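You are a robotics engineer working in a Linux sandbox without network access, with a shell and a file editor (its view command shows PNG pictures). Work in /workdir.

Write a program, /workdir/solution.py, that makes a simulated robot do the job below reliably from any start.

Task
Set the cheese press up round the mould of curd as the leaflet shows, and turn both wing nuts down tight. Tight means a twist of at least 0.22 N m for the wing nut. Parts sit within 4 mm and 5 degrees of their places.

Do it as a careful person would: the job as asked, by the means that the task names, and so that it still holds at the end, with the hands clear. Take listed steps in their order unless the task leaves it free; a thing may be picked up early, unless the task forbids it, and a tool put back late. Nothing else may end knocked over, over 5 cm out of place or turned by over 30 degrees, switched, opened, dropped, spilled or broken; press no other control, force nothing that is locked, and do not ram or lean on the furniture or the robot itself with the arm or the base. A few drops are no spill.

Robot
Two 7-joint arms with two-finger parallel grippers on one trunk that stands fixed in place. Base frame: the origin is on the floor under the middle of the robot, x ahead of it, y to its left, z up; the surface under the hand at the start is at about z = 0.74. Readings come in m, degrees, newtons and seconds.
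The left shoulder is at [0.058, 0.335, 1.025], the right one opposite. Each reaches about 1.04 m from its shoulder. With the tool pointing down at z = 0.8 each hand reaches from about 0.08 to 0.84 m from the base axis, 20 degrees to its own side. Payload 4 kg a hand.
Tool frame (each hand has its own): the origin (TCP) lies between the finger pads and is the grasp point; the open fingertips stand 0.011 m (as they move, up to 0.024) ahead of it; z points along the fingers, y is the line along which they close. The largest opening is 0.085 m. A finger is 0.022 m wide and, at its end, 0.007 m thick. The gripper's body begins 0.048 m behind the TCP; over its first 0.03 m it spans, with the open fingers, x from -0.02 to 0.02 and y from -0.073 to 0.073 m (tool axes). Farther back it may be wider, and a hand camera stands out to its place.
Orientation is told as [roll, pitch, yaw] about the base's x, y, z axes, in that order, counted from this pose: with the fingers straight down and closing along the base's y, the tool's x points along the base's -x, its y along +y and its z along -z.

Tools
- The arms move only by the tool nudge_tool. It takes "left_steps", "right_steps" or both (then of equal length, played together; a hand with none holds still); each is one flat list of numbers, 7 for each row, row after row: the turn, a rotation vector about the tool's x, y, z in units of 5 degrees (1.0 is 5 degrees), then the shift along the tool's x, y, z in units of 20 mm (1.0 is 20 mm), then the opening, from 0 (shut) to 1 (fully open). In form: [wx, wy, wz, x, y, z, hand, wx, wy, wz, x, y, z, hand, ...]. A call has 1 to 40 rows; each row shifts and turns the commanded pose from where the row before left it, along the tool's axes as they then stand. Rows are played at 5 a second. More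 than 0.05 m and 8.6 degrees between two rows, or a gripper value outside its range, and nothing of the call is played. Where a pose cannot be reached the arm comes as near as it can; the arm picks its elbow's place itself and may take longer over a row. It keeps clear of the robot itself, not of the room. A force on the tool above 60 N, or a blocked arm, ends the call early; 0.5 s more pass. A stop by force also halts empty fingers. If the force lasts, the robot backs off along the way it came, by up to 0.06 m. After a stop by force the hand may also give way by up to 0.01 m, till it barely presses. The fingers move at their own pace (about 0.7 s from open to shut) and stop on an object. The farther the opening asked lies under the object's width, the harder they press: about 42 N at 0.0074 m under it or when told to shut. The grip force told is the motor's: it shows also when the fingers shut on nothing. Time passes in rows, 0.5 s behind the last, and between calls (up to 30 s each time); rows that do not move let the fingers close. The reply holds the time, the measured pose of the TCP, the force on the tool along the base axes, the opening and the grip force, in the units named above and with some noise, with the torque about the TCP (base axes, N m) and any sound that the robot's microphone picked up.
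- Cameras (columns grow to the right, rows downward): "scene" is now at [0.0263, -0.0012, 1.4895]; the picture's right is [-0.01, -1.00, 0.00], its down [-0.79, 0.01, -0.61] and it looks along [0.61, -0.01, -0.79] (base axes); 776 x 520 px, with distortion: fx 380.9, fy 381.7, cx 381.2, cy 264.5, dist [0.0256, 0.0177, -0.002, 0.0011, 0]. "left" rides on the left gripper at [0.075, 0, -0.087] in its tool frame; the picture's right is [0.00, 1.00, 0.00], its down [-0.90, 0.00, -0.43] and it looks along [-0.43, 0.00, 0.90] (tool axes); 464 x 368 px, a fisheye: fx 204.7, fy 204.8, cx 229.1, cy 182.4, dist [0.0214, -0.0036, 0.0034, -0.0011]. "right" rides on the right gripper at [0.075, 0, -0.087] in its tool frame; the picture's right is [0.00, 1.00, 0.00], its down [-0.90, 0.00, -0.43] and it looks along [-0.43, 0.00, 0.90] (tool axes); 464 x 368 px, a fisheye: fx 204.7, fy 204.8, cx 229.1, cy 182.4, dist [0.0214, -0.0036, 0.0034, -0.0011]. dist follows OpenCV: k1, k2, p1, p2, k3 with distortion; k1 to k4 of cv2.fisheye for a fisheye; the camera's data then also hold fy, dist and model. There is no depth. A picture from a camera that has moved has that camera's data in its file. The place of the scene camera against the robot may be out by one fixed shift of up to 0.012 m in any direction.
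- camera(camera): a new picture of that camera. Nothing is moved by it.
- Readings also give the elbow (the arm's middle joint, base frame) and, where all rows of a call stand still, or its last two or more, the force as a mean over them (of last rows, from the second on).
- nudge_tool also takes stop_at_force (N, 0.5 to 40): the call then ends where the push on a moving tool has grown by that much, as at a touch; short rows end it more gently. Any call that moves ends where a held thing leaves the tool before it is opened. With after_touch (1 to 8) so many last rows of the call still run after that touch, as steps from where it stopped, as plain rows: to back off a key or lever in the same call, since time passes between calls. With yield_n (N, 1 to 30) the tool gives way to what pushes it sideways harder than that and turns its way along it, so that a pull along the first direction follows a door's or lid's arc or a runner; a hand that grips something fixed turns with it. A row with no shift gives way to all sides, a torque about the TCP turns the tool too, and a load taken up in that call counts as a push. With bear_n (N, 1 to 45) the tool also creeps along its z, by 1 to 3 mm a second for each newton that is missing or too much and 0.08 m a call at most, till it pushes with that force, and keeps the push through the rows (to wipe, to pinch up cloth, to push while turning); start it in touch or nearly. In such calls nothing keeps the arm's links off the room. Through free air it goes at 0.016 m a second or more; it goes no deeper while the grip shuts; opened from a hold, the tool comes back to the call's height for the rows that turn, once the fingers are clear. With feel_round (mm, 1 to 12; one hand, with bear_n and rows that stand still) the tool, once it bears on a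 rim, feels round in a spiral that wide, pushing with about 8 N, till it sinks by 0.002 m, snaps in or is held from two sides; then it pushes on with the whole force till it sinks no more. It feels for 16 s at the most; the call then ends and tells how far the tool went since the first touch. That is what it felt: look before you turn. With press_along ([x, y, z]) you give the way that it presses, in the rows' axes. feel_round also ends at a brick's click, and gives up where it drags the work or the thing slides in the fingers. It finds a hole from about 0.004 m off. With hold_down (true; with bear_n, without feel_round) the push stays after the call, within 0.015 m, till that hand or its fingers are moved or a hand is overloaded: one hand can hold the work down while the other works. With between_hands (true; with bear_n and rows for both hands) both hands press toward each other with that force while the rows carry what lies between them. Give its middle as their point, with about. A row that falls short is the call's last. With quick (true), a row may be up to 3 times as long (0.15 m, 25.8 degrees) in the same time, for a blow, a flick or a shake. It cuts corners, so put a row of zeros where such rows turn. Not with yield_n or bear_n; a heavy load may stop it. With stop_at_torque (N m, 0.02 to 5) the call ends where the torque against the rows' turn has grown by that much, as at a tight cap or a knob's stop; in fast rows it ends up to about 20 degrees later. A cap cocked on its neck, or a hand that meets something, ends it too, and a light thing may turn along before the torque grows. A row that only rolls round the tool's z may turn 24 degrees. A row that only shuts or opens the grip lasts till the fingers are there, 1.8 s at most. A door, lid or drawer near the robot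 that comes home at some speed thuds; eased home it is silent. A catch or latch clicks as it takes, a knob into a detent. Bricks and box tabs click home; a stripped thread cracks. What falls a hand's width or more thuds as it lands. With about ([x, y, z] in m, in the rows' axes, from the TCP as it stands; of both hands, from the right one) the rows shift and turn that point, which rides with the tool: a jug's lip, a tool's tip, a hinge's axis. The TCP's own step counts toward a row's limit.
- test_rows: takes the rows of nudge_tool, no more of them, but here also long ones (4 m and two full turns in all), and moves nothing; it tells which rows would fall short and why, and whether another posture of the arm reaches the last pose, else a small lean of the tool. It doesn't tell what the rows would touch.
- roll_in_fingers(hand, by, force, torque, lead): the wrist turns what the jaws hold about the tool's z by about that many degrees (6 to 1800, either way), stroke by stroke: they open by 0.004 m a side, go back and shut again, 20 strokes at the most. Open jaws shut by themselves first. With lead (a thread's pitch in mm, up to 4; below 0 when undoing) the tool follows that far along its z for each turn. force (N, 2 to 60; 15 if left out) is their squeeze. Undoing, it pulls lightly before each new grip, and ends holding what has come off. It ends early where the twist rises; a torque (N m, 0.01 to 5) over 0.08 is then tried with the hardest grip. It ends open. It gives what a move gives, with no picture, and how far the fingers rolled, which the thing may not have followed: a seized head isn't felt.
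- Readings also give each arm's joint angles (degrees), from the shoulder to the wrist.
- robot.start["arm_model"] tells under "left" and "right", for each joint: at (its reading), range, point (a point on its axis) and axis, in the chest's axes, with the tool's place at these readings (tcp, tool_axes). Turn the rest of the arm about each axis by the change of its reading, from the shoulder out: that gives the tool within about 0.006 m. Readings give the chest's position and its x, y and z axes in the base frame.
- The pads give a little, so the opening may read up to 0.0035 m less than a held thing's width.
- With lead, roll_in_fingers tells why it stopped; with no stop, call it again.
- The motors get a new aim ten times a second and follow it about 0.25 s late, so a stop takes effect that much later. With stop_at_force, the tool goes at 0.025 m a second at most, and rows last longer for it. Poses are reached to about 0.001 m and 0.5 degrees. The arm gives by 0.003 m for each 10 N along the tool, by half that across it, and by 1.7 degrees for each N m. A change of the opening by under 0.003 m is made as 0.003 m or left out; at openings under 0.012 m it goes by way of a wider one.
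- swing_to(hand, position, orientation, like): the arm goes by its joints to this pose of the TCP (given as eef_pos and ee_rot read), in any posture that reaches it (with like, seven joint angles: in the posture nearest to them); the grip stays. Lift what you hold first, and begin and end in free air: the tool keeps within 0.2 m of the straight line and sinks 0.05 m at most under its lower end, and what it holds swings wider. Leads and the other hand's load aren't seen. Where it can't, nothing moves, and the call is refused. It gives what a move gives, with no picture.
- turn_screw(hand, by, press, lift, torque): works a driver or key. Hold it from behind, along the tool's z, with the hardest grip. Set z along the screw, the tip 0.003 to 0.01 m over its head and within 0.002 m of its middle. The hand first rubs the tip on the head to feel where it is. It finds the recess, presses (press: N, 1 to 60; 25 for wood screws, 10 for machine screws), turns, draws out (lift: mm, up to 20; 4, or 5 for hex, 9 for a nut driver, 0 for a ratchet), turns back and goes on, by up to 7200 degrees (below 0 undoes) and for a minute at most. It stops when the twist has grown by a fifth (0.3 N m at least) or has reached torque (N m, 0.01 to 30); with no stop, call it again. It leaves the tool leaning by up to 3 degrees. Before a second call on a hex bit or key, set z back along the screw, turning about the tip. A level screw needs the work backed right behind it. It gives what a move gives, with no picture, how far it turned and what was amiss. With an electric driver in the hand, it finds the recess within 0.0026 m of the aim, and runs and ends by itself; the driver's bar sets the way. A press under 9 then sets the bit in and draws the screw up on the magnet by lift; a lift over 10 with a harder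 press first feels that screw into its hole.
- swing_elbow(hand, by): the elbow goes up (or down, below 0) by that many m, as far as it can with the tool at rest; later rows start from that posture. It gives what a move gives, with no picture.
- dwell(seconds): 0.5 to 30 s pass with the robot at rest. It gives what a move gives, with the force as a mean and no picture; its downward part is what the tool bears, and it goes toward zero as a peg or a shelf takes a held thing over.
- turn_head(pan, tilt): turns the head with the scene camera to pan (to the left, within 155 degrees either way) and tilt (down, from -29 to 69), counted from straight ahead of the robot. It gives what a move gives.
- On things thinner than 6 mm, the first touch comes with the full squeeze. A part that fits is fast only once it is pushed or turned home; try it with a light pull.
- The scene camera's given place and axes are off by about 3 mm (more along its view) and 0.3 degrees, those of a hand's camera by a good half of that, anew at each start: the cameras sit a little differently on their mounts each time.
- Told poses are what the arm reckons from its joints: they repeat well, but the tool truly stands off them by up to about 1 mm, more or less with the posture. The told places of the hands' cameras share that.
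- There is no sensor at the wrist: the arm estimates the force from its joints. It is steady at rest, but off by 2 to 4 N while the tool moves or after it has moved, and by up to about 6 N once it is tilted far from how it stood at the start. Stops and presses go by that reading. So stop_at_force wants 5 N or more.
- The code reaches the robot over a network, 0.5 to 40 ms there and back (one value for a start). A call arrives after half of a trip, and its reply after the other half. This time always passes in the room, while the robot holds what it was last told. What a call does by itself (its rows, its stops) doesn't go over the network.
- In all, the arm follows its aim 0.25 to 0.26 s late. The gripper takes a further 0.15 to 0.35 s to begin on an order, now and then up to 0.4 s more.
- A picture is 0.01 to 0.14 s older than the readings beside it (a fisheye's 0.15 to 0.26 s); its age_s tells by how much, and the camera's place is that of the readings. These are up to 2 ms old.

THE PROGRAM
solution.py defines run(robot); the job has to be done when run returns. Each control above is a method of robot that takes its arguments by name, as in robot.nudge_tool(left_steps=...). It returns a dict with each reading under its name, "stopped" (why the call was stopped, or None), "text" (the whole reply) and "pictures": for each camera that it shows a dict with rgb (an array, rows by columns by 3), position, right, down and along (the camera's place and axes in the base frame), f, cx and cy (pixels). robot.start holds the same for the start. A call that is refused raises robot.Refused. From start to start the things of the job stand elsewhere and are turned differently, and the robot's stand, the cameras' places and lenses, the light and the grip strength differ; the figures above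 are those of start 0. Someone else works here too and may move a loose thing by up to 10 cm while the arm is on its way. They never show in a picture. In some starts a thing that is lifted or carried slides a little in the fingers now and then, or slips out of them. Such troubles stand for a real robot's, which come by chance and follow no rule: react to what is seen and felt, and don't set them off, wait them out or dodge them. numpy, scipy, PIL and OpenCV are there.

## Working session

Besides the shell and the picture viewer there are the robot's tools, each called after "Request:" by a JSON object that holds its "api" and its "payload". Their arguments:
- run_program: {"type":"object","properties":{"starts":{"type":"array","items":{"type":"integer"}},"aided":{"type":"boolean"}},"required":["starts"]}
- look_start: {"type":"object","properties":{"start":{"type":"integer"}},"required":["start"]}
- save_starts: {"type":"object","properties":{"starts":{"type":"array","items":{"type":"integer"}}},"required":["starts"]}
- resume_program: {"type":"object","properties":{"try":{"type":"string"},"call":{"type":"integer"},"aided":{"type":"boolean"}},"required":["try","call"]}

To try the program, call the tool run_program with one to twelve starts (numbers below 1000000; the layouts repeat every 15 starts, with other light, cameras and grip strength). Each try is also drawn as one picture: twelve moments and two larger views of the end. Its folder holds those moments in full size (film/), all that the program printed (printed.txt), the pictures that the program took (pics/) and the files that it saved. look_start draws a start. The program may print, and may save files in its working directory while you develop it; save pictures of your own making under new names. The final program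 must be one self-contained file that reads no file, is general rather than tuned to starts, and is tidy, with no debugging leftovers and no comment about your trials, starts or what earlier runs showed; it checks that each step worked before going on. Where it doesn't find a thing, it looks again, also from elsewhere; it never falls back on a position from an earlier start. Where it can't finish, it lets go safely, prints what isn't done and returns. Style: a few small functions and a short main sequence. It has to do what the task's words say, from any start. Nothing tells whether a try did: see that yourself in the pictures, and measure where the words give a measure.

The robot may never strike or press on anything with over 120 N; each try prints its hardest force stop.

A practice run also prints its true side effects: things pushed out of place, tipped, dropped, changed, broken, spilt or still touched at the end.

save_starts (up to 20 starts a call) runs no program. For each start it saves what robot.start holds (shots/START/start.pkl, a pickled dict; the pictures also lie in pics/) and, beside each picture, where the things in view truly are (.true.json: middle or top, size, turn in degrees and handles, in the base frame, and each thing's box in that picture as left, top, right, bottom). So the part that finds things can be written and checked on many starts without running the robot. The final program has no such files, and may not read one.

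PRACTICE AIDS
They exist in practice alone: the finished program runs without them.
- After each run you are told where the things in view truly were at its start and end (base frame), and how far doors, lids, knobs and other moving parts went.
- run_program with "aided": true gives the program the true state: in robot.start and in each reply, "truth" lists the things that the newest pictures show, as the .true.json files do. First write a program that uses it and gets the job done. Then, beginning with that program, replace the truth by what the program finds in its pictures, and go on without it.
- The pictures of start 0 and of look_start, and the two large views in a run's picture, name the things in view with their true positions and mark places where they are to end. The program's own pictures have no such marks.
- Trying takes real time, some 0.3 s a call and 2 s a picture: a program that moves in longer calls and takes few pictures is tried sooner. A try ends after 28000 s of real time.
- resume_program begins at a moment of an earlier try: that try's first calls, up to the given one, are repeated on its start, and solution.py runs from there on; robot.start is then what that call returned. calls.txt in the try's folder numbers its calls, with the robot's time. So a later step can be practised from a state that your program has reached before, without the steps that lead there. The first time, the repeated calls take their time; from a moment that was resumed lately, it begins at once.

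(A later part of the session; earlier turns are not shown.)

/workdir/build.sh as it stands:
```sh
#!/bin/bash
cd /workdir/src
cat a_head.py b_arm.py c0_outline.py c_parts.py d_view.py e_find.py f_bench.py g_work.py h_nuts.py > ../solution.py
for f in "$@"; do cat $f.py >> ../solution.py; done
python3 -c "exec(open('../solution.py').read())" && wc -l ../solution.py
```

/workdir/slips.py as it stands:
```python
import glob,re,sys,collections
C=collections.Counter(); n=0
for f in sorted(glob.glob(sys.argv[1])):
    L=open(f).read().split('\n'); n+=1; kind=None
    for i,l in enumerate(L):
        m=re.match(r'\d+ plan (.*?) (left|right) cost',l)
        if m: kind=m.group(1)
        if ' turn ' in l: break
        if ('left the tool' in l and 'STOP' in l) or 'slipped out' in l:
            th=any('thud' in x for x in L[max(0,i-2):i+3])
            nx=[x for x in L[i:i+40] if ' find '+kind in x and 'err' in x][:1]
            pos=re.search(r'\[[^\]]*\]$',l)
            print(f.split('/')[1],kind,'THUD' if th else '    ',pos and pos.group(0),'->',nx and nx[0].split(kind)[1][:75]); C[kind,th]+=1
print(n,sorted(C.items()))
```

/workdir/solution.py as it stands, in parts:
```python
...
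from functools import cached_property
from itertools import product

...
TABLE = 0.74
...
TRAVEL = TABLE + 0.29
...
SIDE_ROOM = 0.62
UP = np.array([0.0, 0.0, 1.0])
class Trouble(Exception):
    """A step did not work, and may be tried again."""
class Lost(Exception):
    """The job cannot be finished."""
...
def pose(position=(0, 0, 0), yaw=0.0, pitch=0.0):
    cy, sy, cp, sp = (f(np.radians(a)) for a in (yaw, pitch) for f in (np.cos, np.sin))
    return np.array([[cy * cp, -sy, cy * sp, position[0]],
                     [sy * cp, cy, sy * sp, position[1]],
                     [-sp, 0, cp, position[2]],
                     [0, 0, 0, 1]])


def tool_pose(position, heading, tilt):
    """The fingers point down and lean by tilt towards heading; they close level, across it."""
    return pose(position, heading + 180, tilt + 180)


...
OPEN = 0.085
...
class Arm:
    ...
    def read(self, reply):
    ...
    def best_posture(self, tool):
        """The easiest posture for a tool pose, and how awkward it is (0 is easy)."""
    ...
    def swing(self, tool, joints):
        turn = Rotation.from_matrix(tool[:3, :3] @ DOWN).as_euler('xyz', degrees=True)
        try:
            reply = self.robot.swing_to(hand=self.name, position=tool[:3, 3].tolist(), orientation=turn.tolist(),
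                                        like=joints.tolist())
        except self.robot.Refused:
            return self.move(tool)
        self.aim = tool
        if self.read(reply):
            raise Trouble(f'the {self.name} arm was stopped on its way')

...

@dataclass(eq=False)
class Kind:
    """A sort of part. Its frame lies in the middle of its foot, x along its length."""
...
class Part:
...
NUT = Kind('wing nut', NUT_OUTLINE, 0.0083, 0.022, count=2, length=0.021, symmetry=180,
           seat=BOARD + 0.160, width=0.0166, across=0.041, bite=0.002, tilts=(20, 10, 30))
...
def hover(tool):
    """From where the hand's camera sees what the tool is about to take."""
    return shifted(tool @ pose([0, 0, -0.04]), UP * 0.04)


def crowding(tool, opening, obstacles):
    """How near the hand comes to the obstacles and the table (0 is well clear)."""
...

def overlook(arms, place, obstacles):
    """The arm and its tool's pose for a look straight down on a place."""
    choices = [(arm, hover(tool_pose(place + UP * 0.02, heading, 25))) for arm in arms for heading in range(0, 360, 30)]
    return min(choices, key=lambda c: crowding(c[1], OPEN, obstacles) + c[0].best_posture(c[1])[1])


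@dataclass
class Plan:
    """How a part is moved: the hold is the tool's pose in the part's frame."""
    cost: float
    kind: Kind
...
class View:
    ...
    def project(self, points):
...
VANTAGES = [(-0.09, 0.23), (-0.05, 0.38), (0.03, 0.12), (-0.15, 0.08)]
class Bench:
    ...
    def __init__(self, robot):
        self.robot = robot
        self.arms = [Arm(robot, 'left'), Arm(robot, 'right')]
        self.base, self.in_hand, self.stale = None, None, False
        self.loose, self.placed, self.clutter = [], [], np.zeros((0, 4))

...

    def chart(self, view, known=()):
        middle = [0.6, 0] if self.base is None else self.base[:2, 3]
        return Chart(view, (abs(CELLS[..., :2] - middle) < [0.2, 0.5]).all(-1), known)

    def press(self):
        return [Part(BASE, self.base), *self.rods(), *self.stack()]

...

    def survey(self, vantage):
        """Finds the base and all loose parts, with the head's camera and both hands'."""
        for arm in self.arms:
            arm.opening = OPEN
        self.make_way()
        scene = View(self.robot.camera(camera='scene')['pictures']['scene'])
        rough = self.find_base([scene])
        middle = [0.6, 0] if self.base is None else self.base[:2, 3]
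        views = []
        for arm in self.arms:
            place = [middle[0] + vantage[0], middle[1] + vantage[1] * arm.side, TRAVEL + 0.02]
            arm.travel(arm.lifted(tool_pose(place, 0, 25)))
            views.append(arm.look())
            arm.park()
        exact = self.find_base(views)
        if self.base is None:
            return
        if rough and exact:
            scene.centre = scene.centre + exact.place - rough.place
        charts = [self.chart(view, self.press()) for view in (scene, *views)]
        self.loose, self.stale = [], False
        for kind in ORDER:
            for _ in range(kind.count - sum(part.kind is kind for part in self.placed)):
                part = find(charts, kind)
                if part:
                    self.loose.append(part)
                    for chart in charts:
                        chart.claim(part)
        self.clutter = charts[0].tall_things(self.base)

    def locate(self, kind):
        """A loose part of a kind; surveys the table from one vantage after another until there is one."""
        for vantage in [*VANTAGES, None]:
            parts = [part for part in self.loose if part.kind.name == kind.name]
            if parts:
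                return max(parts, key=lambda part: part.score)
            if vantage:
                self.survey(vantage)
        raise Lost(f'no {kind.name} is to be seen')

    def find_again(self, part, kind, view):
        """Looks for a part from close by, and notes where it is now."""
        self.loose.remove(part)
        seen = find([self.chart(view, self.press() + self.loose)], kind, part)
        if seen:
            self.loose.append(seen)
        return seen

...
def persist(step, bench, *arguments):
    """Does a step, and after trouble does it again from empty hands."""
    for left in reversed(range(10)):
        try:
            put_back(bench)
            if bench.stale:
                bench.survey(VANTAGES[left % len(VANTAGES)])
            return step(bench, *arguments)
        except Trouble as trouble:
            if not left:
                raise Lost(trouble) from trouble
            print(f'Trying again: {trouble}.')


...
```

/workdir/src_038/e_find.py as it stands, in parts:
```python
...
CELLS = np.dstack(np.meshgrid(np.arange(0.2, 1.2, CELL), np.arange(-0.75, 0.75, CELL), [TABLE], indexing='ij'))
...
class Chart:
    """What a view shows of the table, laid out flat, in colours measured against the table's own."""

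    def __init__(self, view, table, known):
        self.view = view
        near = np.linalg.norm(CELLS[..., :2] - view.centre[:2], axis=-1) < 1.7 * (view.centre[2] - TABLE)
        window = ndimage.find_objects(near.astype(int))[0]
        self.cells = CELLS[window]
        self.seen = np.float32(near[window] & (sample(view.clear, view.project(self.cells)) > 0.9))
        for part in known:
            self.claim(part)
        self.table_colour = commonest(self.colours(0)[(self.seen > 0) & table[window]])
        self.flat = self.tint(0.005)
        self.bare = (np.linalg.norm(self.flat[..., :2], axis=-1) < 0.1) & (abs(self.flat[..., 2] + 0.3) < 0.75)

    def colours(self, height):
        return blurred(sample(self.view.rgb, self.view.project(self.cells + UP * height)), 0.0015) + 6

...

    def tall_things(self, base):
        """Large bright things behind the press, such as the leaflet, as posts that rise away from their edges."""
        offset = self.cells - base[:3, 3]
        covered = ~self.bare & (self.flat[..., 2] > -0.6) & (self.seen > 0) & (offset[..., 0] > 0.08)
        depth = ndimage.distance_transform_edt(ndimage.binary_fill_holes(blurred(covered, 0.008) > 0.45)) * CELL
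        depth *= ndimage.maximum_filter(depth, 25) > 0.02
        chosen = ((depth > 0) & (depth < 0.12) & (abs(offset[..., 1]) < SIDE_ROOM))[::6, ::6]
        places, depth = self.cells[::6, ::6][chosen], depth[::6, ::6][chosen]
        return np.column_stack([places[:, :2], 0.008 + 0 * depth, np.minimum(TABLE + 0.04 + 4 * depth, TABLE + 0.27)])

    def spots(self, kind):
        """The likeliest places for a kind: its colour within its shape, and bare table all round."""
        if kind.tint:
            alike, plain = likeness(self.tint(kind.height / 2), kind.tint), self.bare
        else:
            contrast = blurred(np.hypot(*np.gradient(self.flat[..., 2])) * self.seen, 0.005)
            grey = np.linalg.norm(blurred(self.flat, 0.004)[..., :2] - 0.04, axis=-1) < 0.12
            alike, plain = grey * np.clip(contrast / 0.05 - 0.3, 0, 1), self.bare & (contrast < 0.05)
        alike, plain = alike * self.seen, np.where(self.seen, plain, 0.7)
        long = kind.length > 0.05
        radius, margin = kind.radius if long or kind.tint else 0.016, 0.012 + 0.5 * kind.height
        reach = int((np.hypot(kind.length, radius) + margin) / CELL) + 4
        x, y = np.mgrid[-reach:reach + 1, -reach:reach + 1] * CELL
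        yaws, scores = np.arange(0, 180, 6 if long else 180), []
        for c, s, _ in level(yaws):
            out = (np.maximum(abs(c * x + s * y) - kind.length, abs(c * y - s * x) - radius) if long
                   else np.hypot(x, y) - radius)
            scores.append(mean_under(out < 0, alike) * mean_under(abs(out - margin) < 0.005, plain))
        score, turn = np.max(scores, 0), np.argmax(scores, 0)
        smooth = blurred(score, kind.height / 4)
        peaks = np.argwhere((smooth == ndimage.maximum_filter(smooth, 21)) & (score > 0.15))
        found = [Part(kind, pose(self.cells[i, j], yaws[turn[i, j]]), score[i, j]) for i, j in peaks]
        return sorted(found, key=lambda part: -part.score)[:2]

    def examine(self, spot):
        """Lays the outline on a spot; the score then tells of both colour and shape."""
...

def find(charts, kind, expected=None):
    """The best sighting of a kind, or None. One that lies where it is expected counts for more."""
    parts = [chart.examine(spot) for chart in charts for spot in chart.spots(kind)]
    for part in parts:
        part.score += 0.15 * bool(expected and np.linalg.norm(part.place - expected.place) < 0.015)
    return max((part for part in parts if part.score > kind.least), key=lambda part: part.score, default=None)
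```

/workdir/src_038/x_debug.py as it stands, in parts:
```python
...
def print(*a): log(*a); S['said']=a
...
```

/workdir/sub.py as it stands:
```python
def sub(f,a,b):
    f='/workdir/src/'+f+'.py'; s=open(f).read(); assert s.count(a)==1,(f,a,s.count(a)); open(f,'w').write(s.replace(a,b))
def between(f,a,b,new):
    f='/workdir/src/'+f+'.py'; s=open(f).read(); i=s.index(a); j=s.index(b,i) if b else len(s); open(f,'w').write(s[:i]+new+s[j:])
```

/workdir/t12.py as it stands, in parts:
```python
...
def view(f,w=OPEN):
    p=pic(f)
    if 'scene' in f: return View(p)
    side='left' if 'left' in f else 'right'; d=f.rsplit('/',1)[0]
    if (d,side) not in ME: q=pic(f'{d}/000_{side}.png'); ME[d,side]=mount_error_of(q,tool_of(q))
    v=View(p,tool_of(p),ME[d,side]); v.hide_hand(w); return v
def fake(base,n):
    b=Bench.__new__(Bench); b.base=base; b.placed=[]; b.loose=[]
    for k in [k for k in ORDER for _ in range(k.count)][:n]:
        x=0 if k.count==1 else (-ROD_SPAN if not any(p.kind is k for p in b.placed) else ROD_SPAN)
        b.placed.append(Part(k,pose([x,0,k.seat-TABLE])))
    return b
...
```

```bash
cd /workdir; cat > ed12.py <<'E'
from sub import *
sub('e_find','''    def __init__(self, view, table, known):''','''    def __init__(self, view, middle, known):''')
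sub('e_find','''        self.cells = CELLS[window]
''','''        self.cells = CELLS[window]
        self.offset = self.cells[..., :2] - middle
''')
sub('e_find','''[(self.seen > 0) & table[window]])''','''[(self.seen > 0) & self.within(0.2, 0.5)])''')
sub('e_find','''    def colours(self, height):''','''    def within(self, ahead, aside):
        return (abs(self.offset) < [ahead, aside]).all(-1)

    def colours(self, height):''')
sub('e_find','''    def tall_things(self, base):''','''    def tall_things(self):''')
sub('e_find','''        offset = self.cells - base[:3, 3]
''','')
sub('e_find','''& (offset[..., 0] > 0.08)''','''& (self.offset[..., 0] > 0.08)''')
sub('e_find','''& (abs(offset[..., 1]) < SIDE_ROOM))[::6, ::6]''','''& self.within(np.inf, SIDE_ROOM))[::6, ::6]''')
sub('e_find','''        peaks = np.argwhere((smooth == ndimage.maximum_filter(smooth, 21)) & (score > 0.15))
        found = [Part(kind, pose(self.cells[i, j], yaws[turn[i, j]]), score[i, j]) for i, j in peaks]''',
'''        peaks = (smooth == ndimage.maximum_filter(smooth, 21)) & (score > 0.15) & self.within(0.4, SIDE_ROOM - 0.04)
        found = [Part(kind, pose(self.cells[i, j], yaws[turn[i, j]]), score[i, j]) for i, j in np.argwhere(peaks)]''')
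s=open('src/e_find.py').read()
s+='''

def glimpse(charts, kind):
    """A spot of just the right colour and size, whose shape is yet to be made out from close by; or None."""
    parts = [chart.examine(spot) for chart in charts for spot in chart.spots(kind) if spot.score > 0.82]
    return max(parts, key=lambda part: part.score, default=None)
'''
open('src/e_find.py','w').write(s)
sub('f_bench','''        middle = [0.6, 0] if self.base is None else self.base[:2, 3]
        return Chart(view, (abs(CELLS[..., :2] - middle) < [0.2, 0.5]).all(-1), known)
''','''        return Chart(view, self.middle(), known)
''')
sub('f_bench','''    def chart(self, view, known=()):''','''    def middle(self):
        """The middle of the work: the base, or the table straight ahead until the base is found."""
        return np.array([0.6, 0]) if self.base is None else self.base[:2, 3]

    def chart(self, view, known=()):''')
sub('f_bench','''        middle = [0.6, 0] if self.base is None else self.base[:2, 3]
        views = []
        for arm in self.arms:
            place = [middle[0] + vantage[0], middle[1] + vantage[1] * arm.side, TRAVEL + 0.02]
''','''        views = []
        for arm in self.arms:
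            place = [*self.middle() + np.multiply(vantage, [1, arm.side]), TRAVEL + 0.02]
''')
sub('f_bench','''part = find(charts, kind)
''','''part = find(charts, kind) or glimpse(charts, kind)
''')
sub('f_bench','tall_things(self.base)','tall_things()')
sub('b_arm','''        if self.read(reply):
            raise Trouble(f'the {self.name} arm was stopped on its way')''','''        if stopped := self.read(reply):
            raise Trouble(f'the {self.name} arm was {stopped}')''')
E
python ed12.py && ./build.sh && python t12.py 123 && python t12.py 123b; awk 'length>120{print FILENAME": "FNR}' solution.py
```

```text
1357 ../solution.py
712_left [(array([0.798, 0.097]), 0.87, 0.33, False), (array([0.86, 0.06]), 0.52, 0.27, False)]
718_right [(array([0.795, 0.09 ]), 0.86, 0.29, False), (array([ 0.663, -0.138]), 0.67, 0.21, False)]
725_left [(array([0.798, 0.095]), 0.94, 0.35, True), (array([0.358, 0.267]), 0.63, 0.24, True)]
731_right [(array([0.793, 0.085]), 0.9, 0.35, True), (array([ 0.665, -0.14 ]), 0.66, 0.24, False)]
739_left [(array([0.798, 0.095]), 0.91, 0.26, False), (array([ 0.915, -0.515]), 0.61, 0.34, False)]
747_right [(array([0.798, 0.097]), 0.9, 0.34, False), (array([ 0.663, -0.135]), 0.65, 0.28, True)]
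756_left [(array([0.795, 0.095]), 0.85, 0.29, True), (array([0.863, 0.057]), 0.55, 0.25, False)]
764_right [(array([0.793, 0.092]), 0.91, 0.34, False), (array([ 0.593, -0.138]), 0.57, 0.23, True)]
782_left [(array([0.798, 0.097]), 0.91, 0.35, False), (array([0.358, 0.19 ]), 0.53, 0.26, False)]
788_right [(array([0.793, 0.09 ]), 0.91, 0.31, True), (array([ 0.665, -0.138]), 0.67, 0.24, True)]
795_left [(array([0.798, 0.095]), 0.95, 0.39, True), (array([0.358, 0.265]), 0.63, 0.25, False)]
801_right [(array([0.795, 0.087]), 0.9, 0.3, True), (array([ 0.663, -0.14 ]), 0.66, 0.25, False)]
708_scene [(array([ 0.905, -0.533]), 0.6, 0.36, False), (array([ 0.94, -0.48]), 0.58, 0.34, False)]
721_scene [(array([ 0.91 , -0.538]), 0.59, 0.39, False), (array([0.873, 0.055]), 0.58, 0.27, False)]
734_scene [(array([ 0.903, -0.533]), 0.6, 0.37, False), (array([ 0.653, -0.14 ]), 0.58, 0.18, True)]
751_scene [(array([ 0.653, -0.14 ]), 0.62, 0.22, True), (array([ 0.905, -0.538]), 0.62, 0.32, False)]
```

```bash
cd /workdir; cat > ed13.py <<'E'
from sub import *
s=open('src/e_find.py').read()
s=s[:s.index('def find(charts')]+'''def find(charts, kind, expected=None):
    """The best sighting of a kind, or None. It counts for more where it is expected or, from afar, plainly coloured."""
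    parts = []
    for chart in charts:
        for spot in chart.spots(kind):
            part = chart.examine(spot)
            likely = np.linalg.norm(part.place - expected.place) < 0.015 if expected else spot.score > 0.82
            parts.append(replace(part, score=part.score + 0.15 * likely))
    return max((part for part in parts if part.score > kind.least), key=lambda part: part.score, default=None)
'''
open('src/e_find.py','w').write(s)
sub('f_bench',' or glimpse(charts, kind)','')
between('c_parts','def overlook(','@dataclass\nclass Plan','''def overlook(arms, place, obstacles):
    """The arm and its tool's pose for a look straight down on a place: from close by, if there is room."""
    choices = []
    for arm, heading, (height, dislike) in product(arms, range(0, 360, 30), [(0.02, 0), (0.2, 50)]):
        tool = hover(tool_pose(place + UP * height, heading, 25))
        choices.append((crowding(tool, OPEN, obstacles) + arm.best_posture(tool)[1] + dislike, arm, tool))
    return min(choices, key=lambda choice: choice[0])[1:]


''')
E
cat sub.py; python ed13.py; ./build.sh; grep -n -A14 "^def overlook" solution.py; cat >> t12.py <<'E'
if sys.argv[1]=='123c':
    b=fake(pose([0.61,0,TABLE],-90),11); d='runs/038_start123/pics/'
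    for ns in [['708_scene','712_left','718_right'],['721_scene','725_left','731_right'],['734_scene','739_left','747_right'],['751_scene','756_left','764_right']]:
        C=[b.chart(view(d+n+'.png'),b.press()) for n in ns]; p=find(C,NUT); print(p.place,p.score,p.kind is NUT)
    from PIL import ImageDraw
    O=C[0].tall_things(); v=C[0].view; im=Image.fromarray(v.picture['rgb']).resize((1552,1040)); dr=ImageDraw.Draw(im)
    for x,y,r,z in O:
        u,w=v.project(np.array([x,y,TABLE]))*2; dr.ellipse([u-2,w-2,u+2,w+2],fill=(255,int((z-TABLE)*900),0))
    im.crop((400,100,1400,700)).save('pics/m.png')
E
python t12.py 123c
```

```text
def sub(f,a,b):
    f='/workdir/src/'+f+'.py'; s=open(f).read(); assert s.count(a)==1,(f,a,s.count(a)); open(f,'w').write(s.replace(a,b))
def between(f,a,b,new):
    f='/workdir/src/'+f+'.py'; s=open(f).read(); i=s.index(a); j=s.index(b,i) if b else len(s); open(f,'w').write(s[:i]+new+s[j:])
1357 ../solution.py
527:def overlook(arms, place, obstacles):
528-    """The arm and its tool's pose for a look straight down on a place: from close by, if there is room."""
529-    choices = []
530-    for arm, heading, (height, dislike) in product(arms, range(0, 360, 30), [(0.02, 0), (0.2, 50)]):
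531-        tool = hover(tool_pose(place + UP * height, heading, 25))
532-        choices.append((crowding(tool, OPEN, obstacles) + arm.best_posture(tool)[1] + dislike, arm, tool))
533-    return min(choices, key=lambda choice: choice[0])[1:]
534-
535-
536-@dataclass
537-class Plan:
538-    """How a part is moved: the hold is the tool's pose in the part's frame."""
539-    cost: float
540-    kind: Kind
541-    arm: Arm
[0.795 0.103 0.74 ] 0.48329567313194277 False
[0.798 0.101 0.74 ] 0.49776687622070315 True
[0.799 0.089 0.74 ] 0.4870722830295563 False
[0.793 0.091 0.74 ] 0.4938781499862671 False
```

View /workdir/pics/m.png

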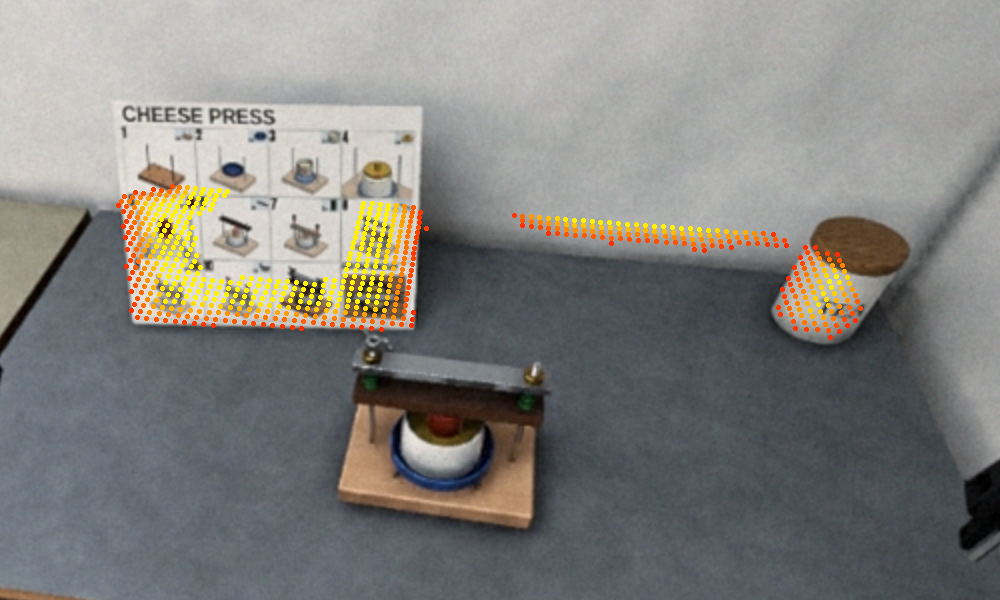

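```bash
cd /workdir; cat > ed14.py <<'E'
from sub import *
sub('a_head','from itertools import product','from itertools import cycle, product')
sub('f_bench','''        self.base, self.in_hand, self.stale = None, None, False
''','''        self.base, self.in_hand, self.stale, self.vantages = None, None, False, cycle(VANTAGES)
''')
sub('f_bench','''    def survey(self, vantage):
        """Finds the base and all loose parts, with the head's camera and both hands'."""
''','''    def survey(self):
        """Finds the base and all loose parts, with the head's camera and both hands', each time from elsewhere."""
''')
sub('f_bench','''        views = []
        for arm in self.arms:
''','''        views, vantage = [], next(self.vantages)
        for arm in self.arms:
''')
between('f_bench','    def locate(','    def find_again','''    def locate(self, kind):
        """A loose part of a kind; surveys the table until there is one."""
        for surveys_left in reversed(range(len(VANTAGES) + 1)):
            parts = [part for part in self.loose if part.kind.name == kind.name]
            if parts:
                return max(parts, key=lambda part: part.score)
            if surveys_left:
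                self.survey()
        raise Lost(f'no {kind.name} is to be seen')

''')
sub('g_work','bench.survey(VANTAGES[left % len(VANTAGES)])','bench.survey()')
sub('e_find','''"""The best sighting of a kind, or None. It counts for more where it is expected or, from afar, plainly coloured."""''','''"""The best sighting of a kind, or None. Lying where expected counts for more; so does, from afar, the colour."""''')
E
python ed14.py; ./build.sh;  awk 'length>120{print FILENAME": "FNR}' solution.py; sed -i 's/for x in L\[i:i+40\] if . find .+kind in x/for x in L[i:i+40] if kind and " find "+kind in x/; s/nx=\[x for/kind=kind or "?"; nx=[x for/' slips.py; python slips.py 'runs/0[23]*/log.txt' | cut -c1-900 | grep -v "wing nut  \|wing nut THUD\|spring  \|spring THUD\|collar  \|collar THUD" | cut -c1-700
```

```text
1357 ../solution.py
020_start2 cheese mould      None ->   0.59 [ 0.795 -0.357] err [-1.4  1.2  0. ] truetilt 0
020_start41 wooden bar      None ->   0.62 [0.394 0.136] err [-0.3 -0.8  0. ] truetilt 0 yaw -0.1
022_start10 wooden bar THUD None -> []
022_start13 pusher block      None -> []
022_start2 pressing disc THUD None ->   0.85 [0.54  0.116] err [ 0.6 -0.2  0.5] truetilt 0
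022_start2 pressing disc      None ->   0.82 [0.534 0.115] err [ 0.3 -0.5  0.5] truetilt 0
022_start3 pusher block      None ->   0.75 [ 0.805 -0.295] err [1.  1.4 0. ] truetilt 0
026_start28 whey dish      [0.5773, 0.099, 0.9561] ->   0.57 [0.529 0.11 ] err [-0.2 -0.6  0. ] truetilt 0
026_start4 cheese mould      [0.7518, -0.1138, 0.9856] ->   0.79 [ 0.805 -0.141] err [ 0.4 -0.1  0. ] truetilt 0
030_start110 metal bar      [0.5423, -0.3381, 0.9307] ->   0.79 [ 0.544 -0.343] err [-0.9  0.4  0. ] truetilt 0 yaw 0.4
031_start3 ?      [0.6302, 0.3992, 0.7969] -> []
031_start3 ?      [0.8331, -0.0458, 0.809] -> []
032_start57 wooden bar      [0.5027, 0.2246, 0.8095] ->   0.69 [0.503 0.222] err [-1.2 -0.5  0. ] truetilt 0 yaw 0.2
032_start57 metal bar      [0.514, -0.0458, 0.8082] ->   0.84 [ 0.514 -0.051] err [ 0.1 -0.   0. ] truetilt 0 yaw 0.3
032_start58 metal bar THUD [0.4246, -0.2548, 1.0237] ->   0.82 [ 0.424 -0.257] err [-0.6  0.6  0. ] truetilt 0 yaw 0.3
032_start59 cheese mould      [0.7581, -0.3422, 0.8477] ->   0.83 [ 0.764 -0.387] err [0.5 1.  0. ] truetilt 0
032_start63 whey dish      [0.6385, 0.2473, 0.816] ->   0.64 [0.685 0.21 ] err [0.9 0.8 0. ] truetilt 0
032_start65 pressing disc      [0.624, 0.1457, 1.0227] ->   0.83 [0.618 0.156] err [ 0.3 -1.   0.5] truetilt 0
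032_start65 metal bar      [0.542, -0.3375, 0.9207] ->   0.85 [ 0.545 -0.341] err [ 0.1 -1.1  0. ] truetilt 0 yaw -0.3
032_start66 pressing disc      [0.3979, 0.234, 0.8202] ->   0.89 [0.4   0.238] err [ 0.8 -0.6  0.5] truetilt 0
032_start69 metal bar THUD [0.5699, -0.1422, 0.9583] ->   0.85 [ 0.571 -0.145] err [-0.4  0.3  0. ] truetilt 0 yaw -0.0
71 [(('?', False), 2), (('brass collar', False), 4), (('brass collar', True), 4), (('cheese mould', False), 3), (('metal bar', False), 3), (('metal bar', True), 2), (('pressing disc', False), 3), (('pressing disc', True), 1), (('pusher block', False), 2), (('spring', False), 4), (('spring', True), 4), (('whey dish', False), 2), (('wing nut', False), 27), (('wing nut', True), 11), (('wooden bar', False), 2), (('wooden bar', True), 1)]
```

```bash
cd /workdir; ./build.sh; cp solution.py sol_039.py; rm -rf src_039; cp -r src src_039
```

```text
1357 ../solution.py
```

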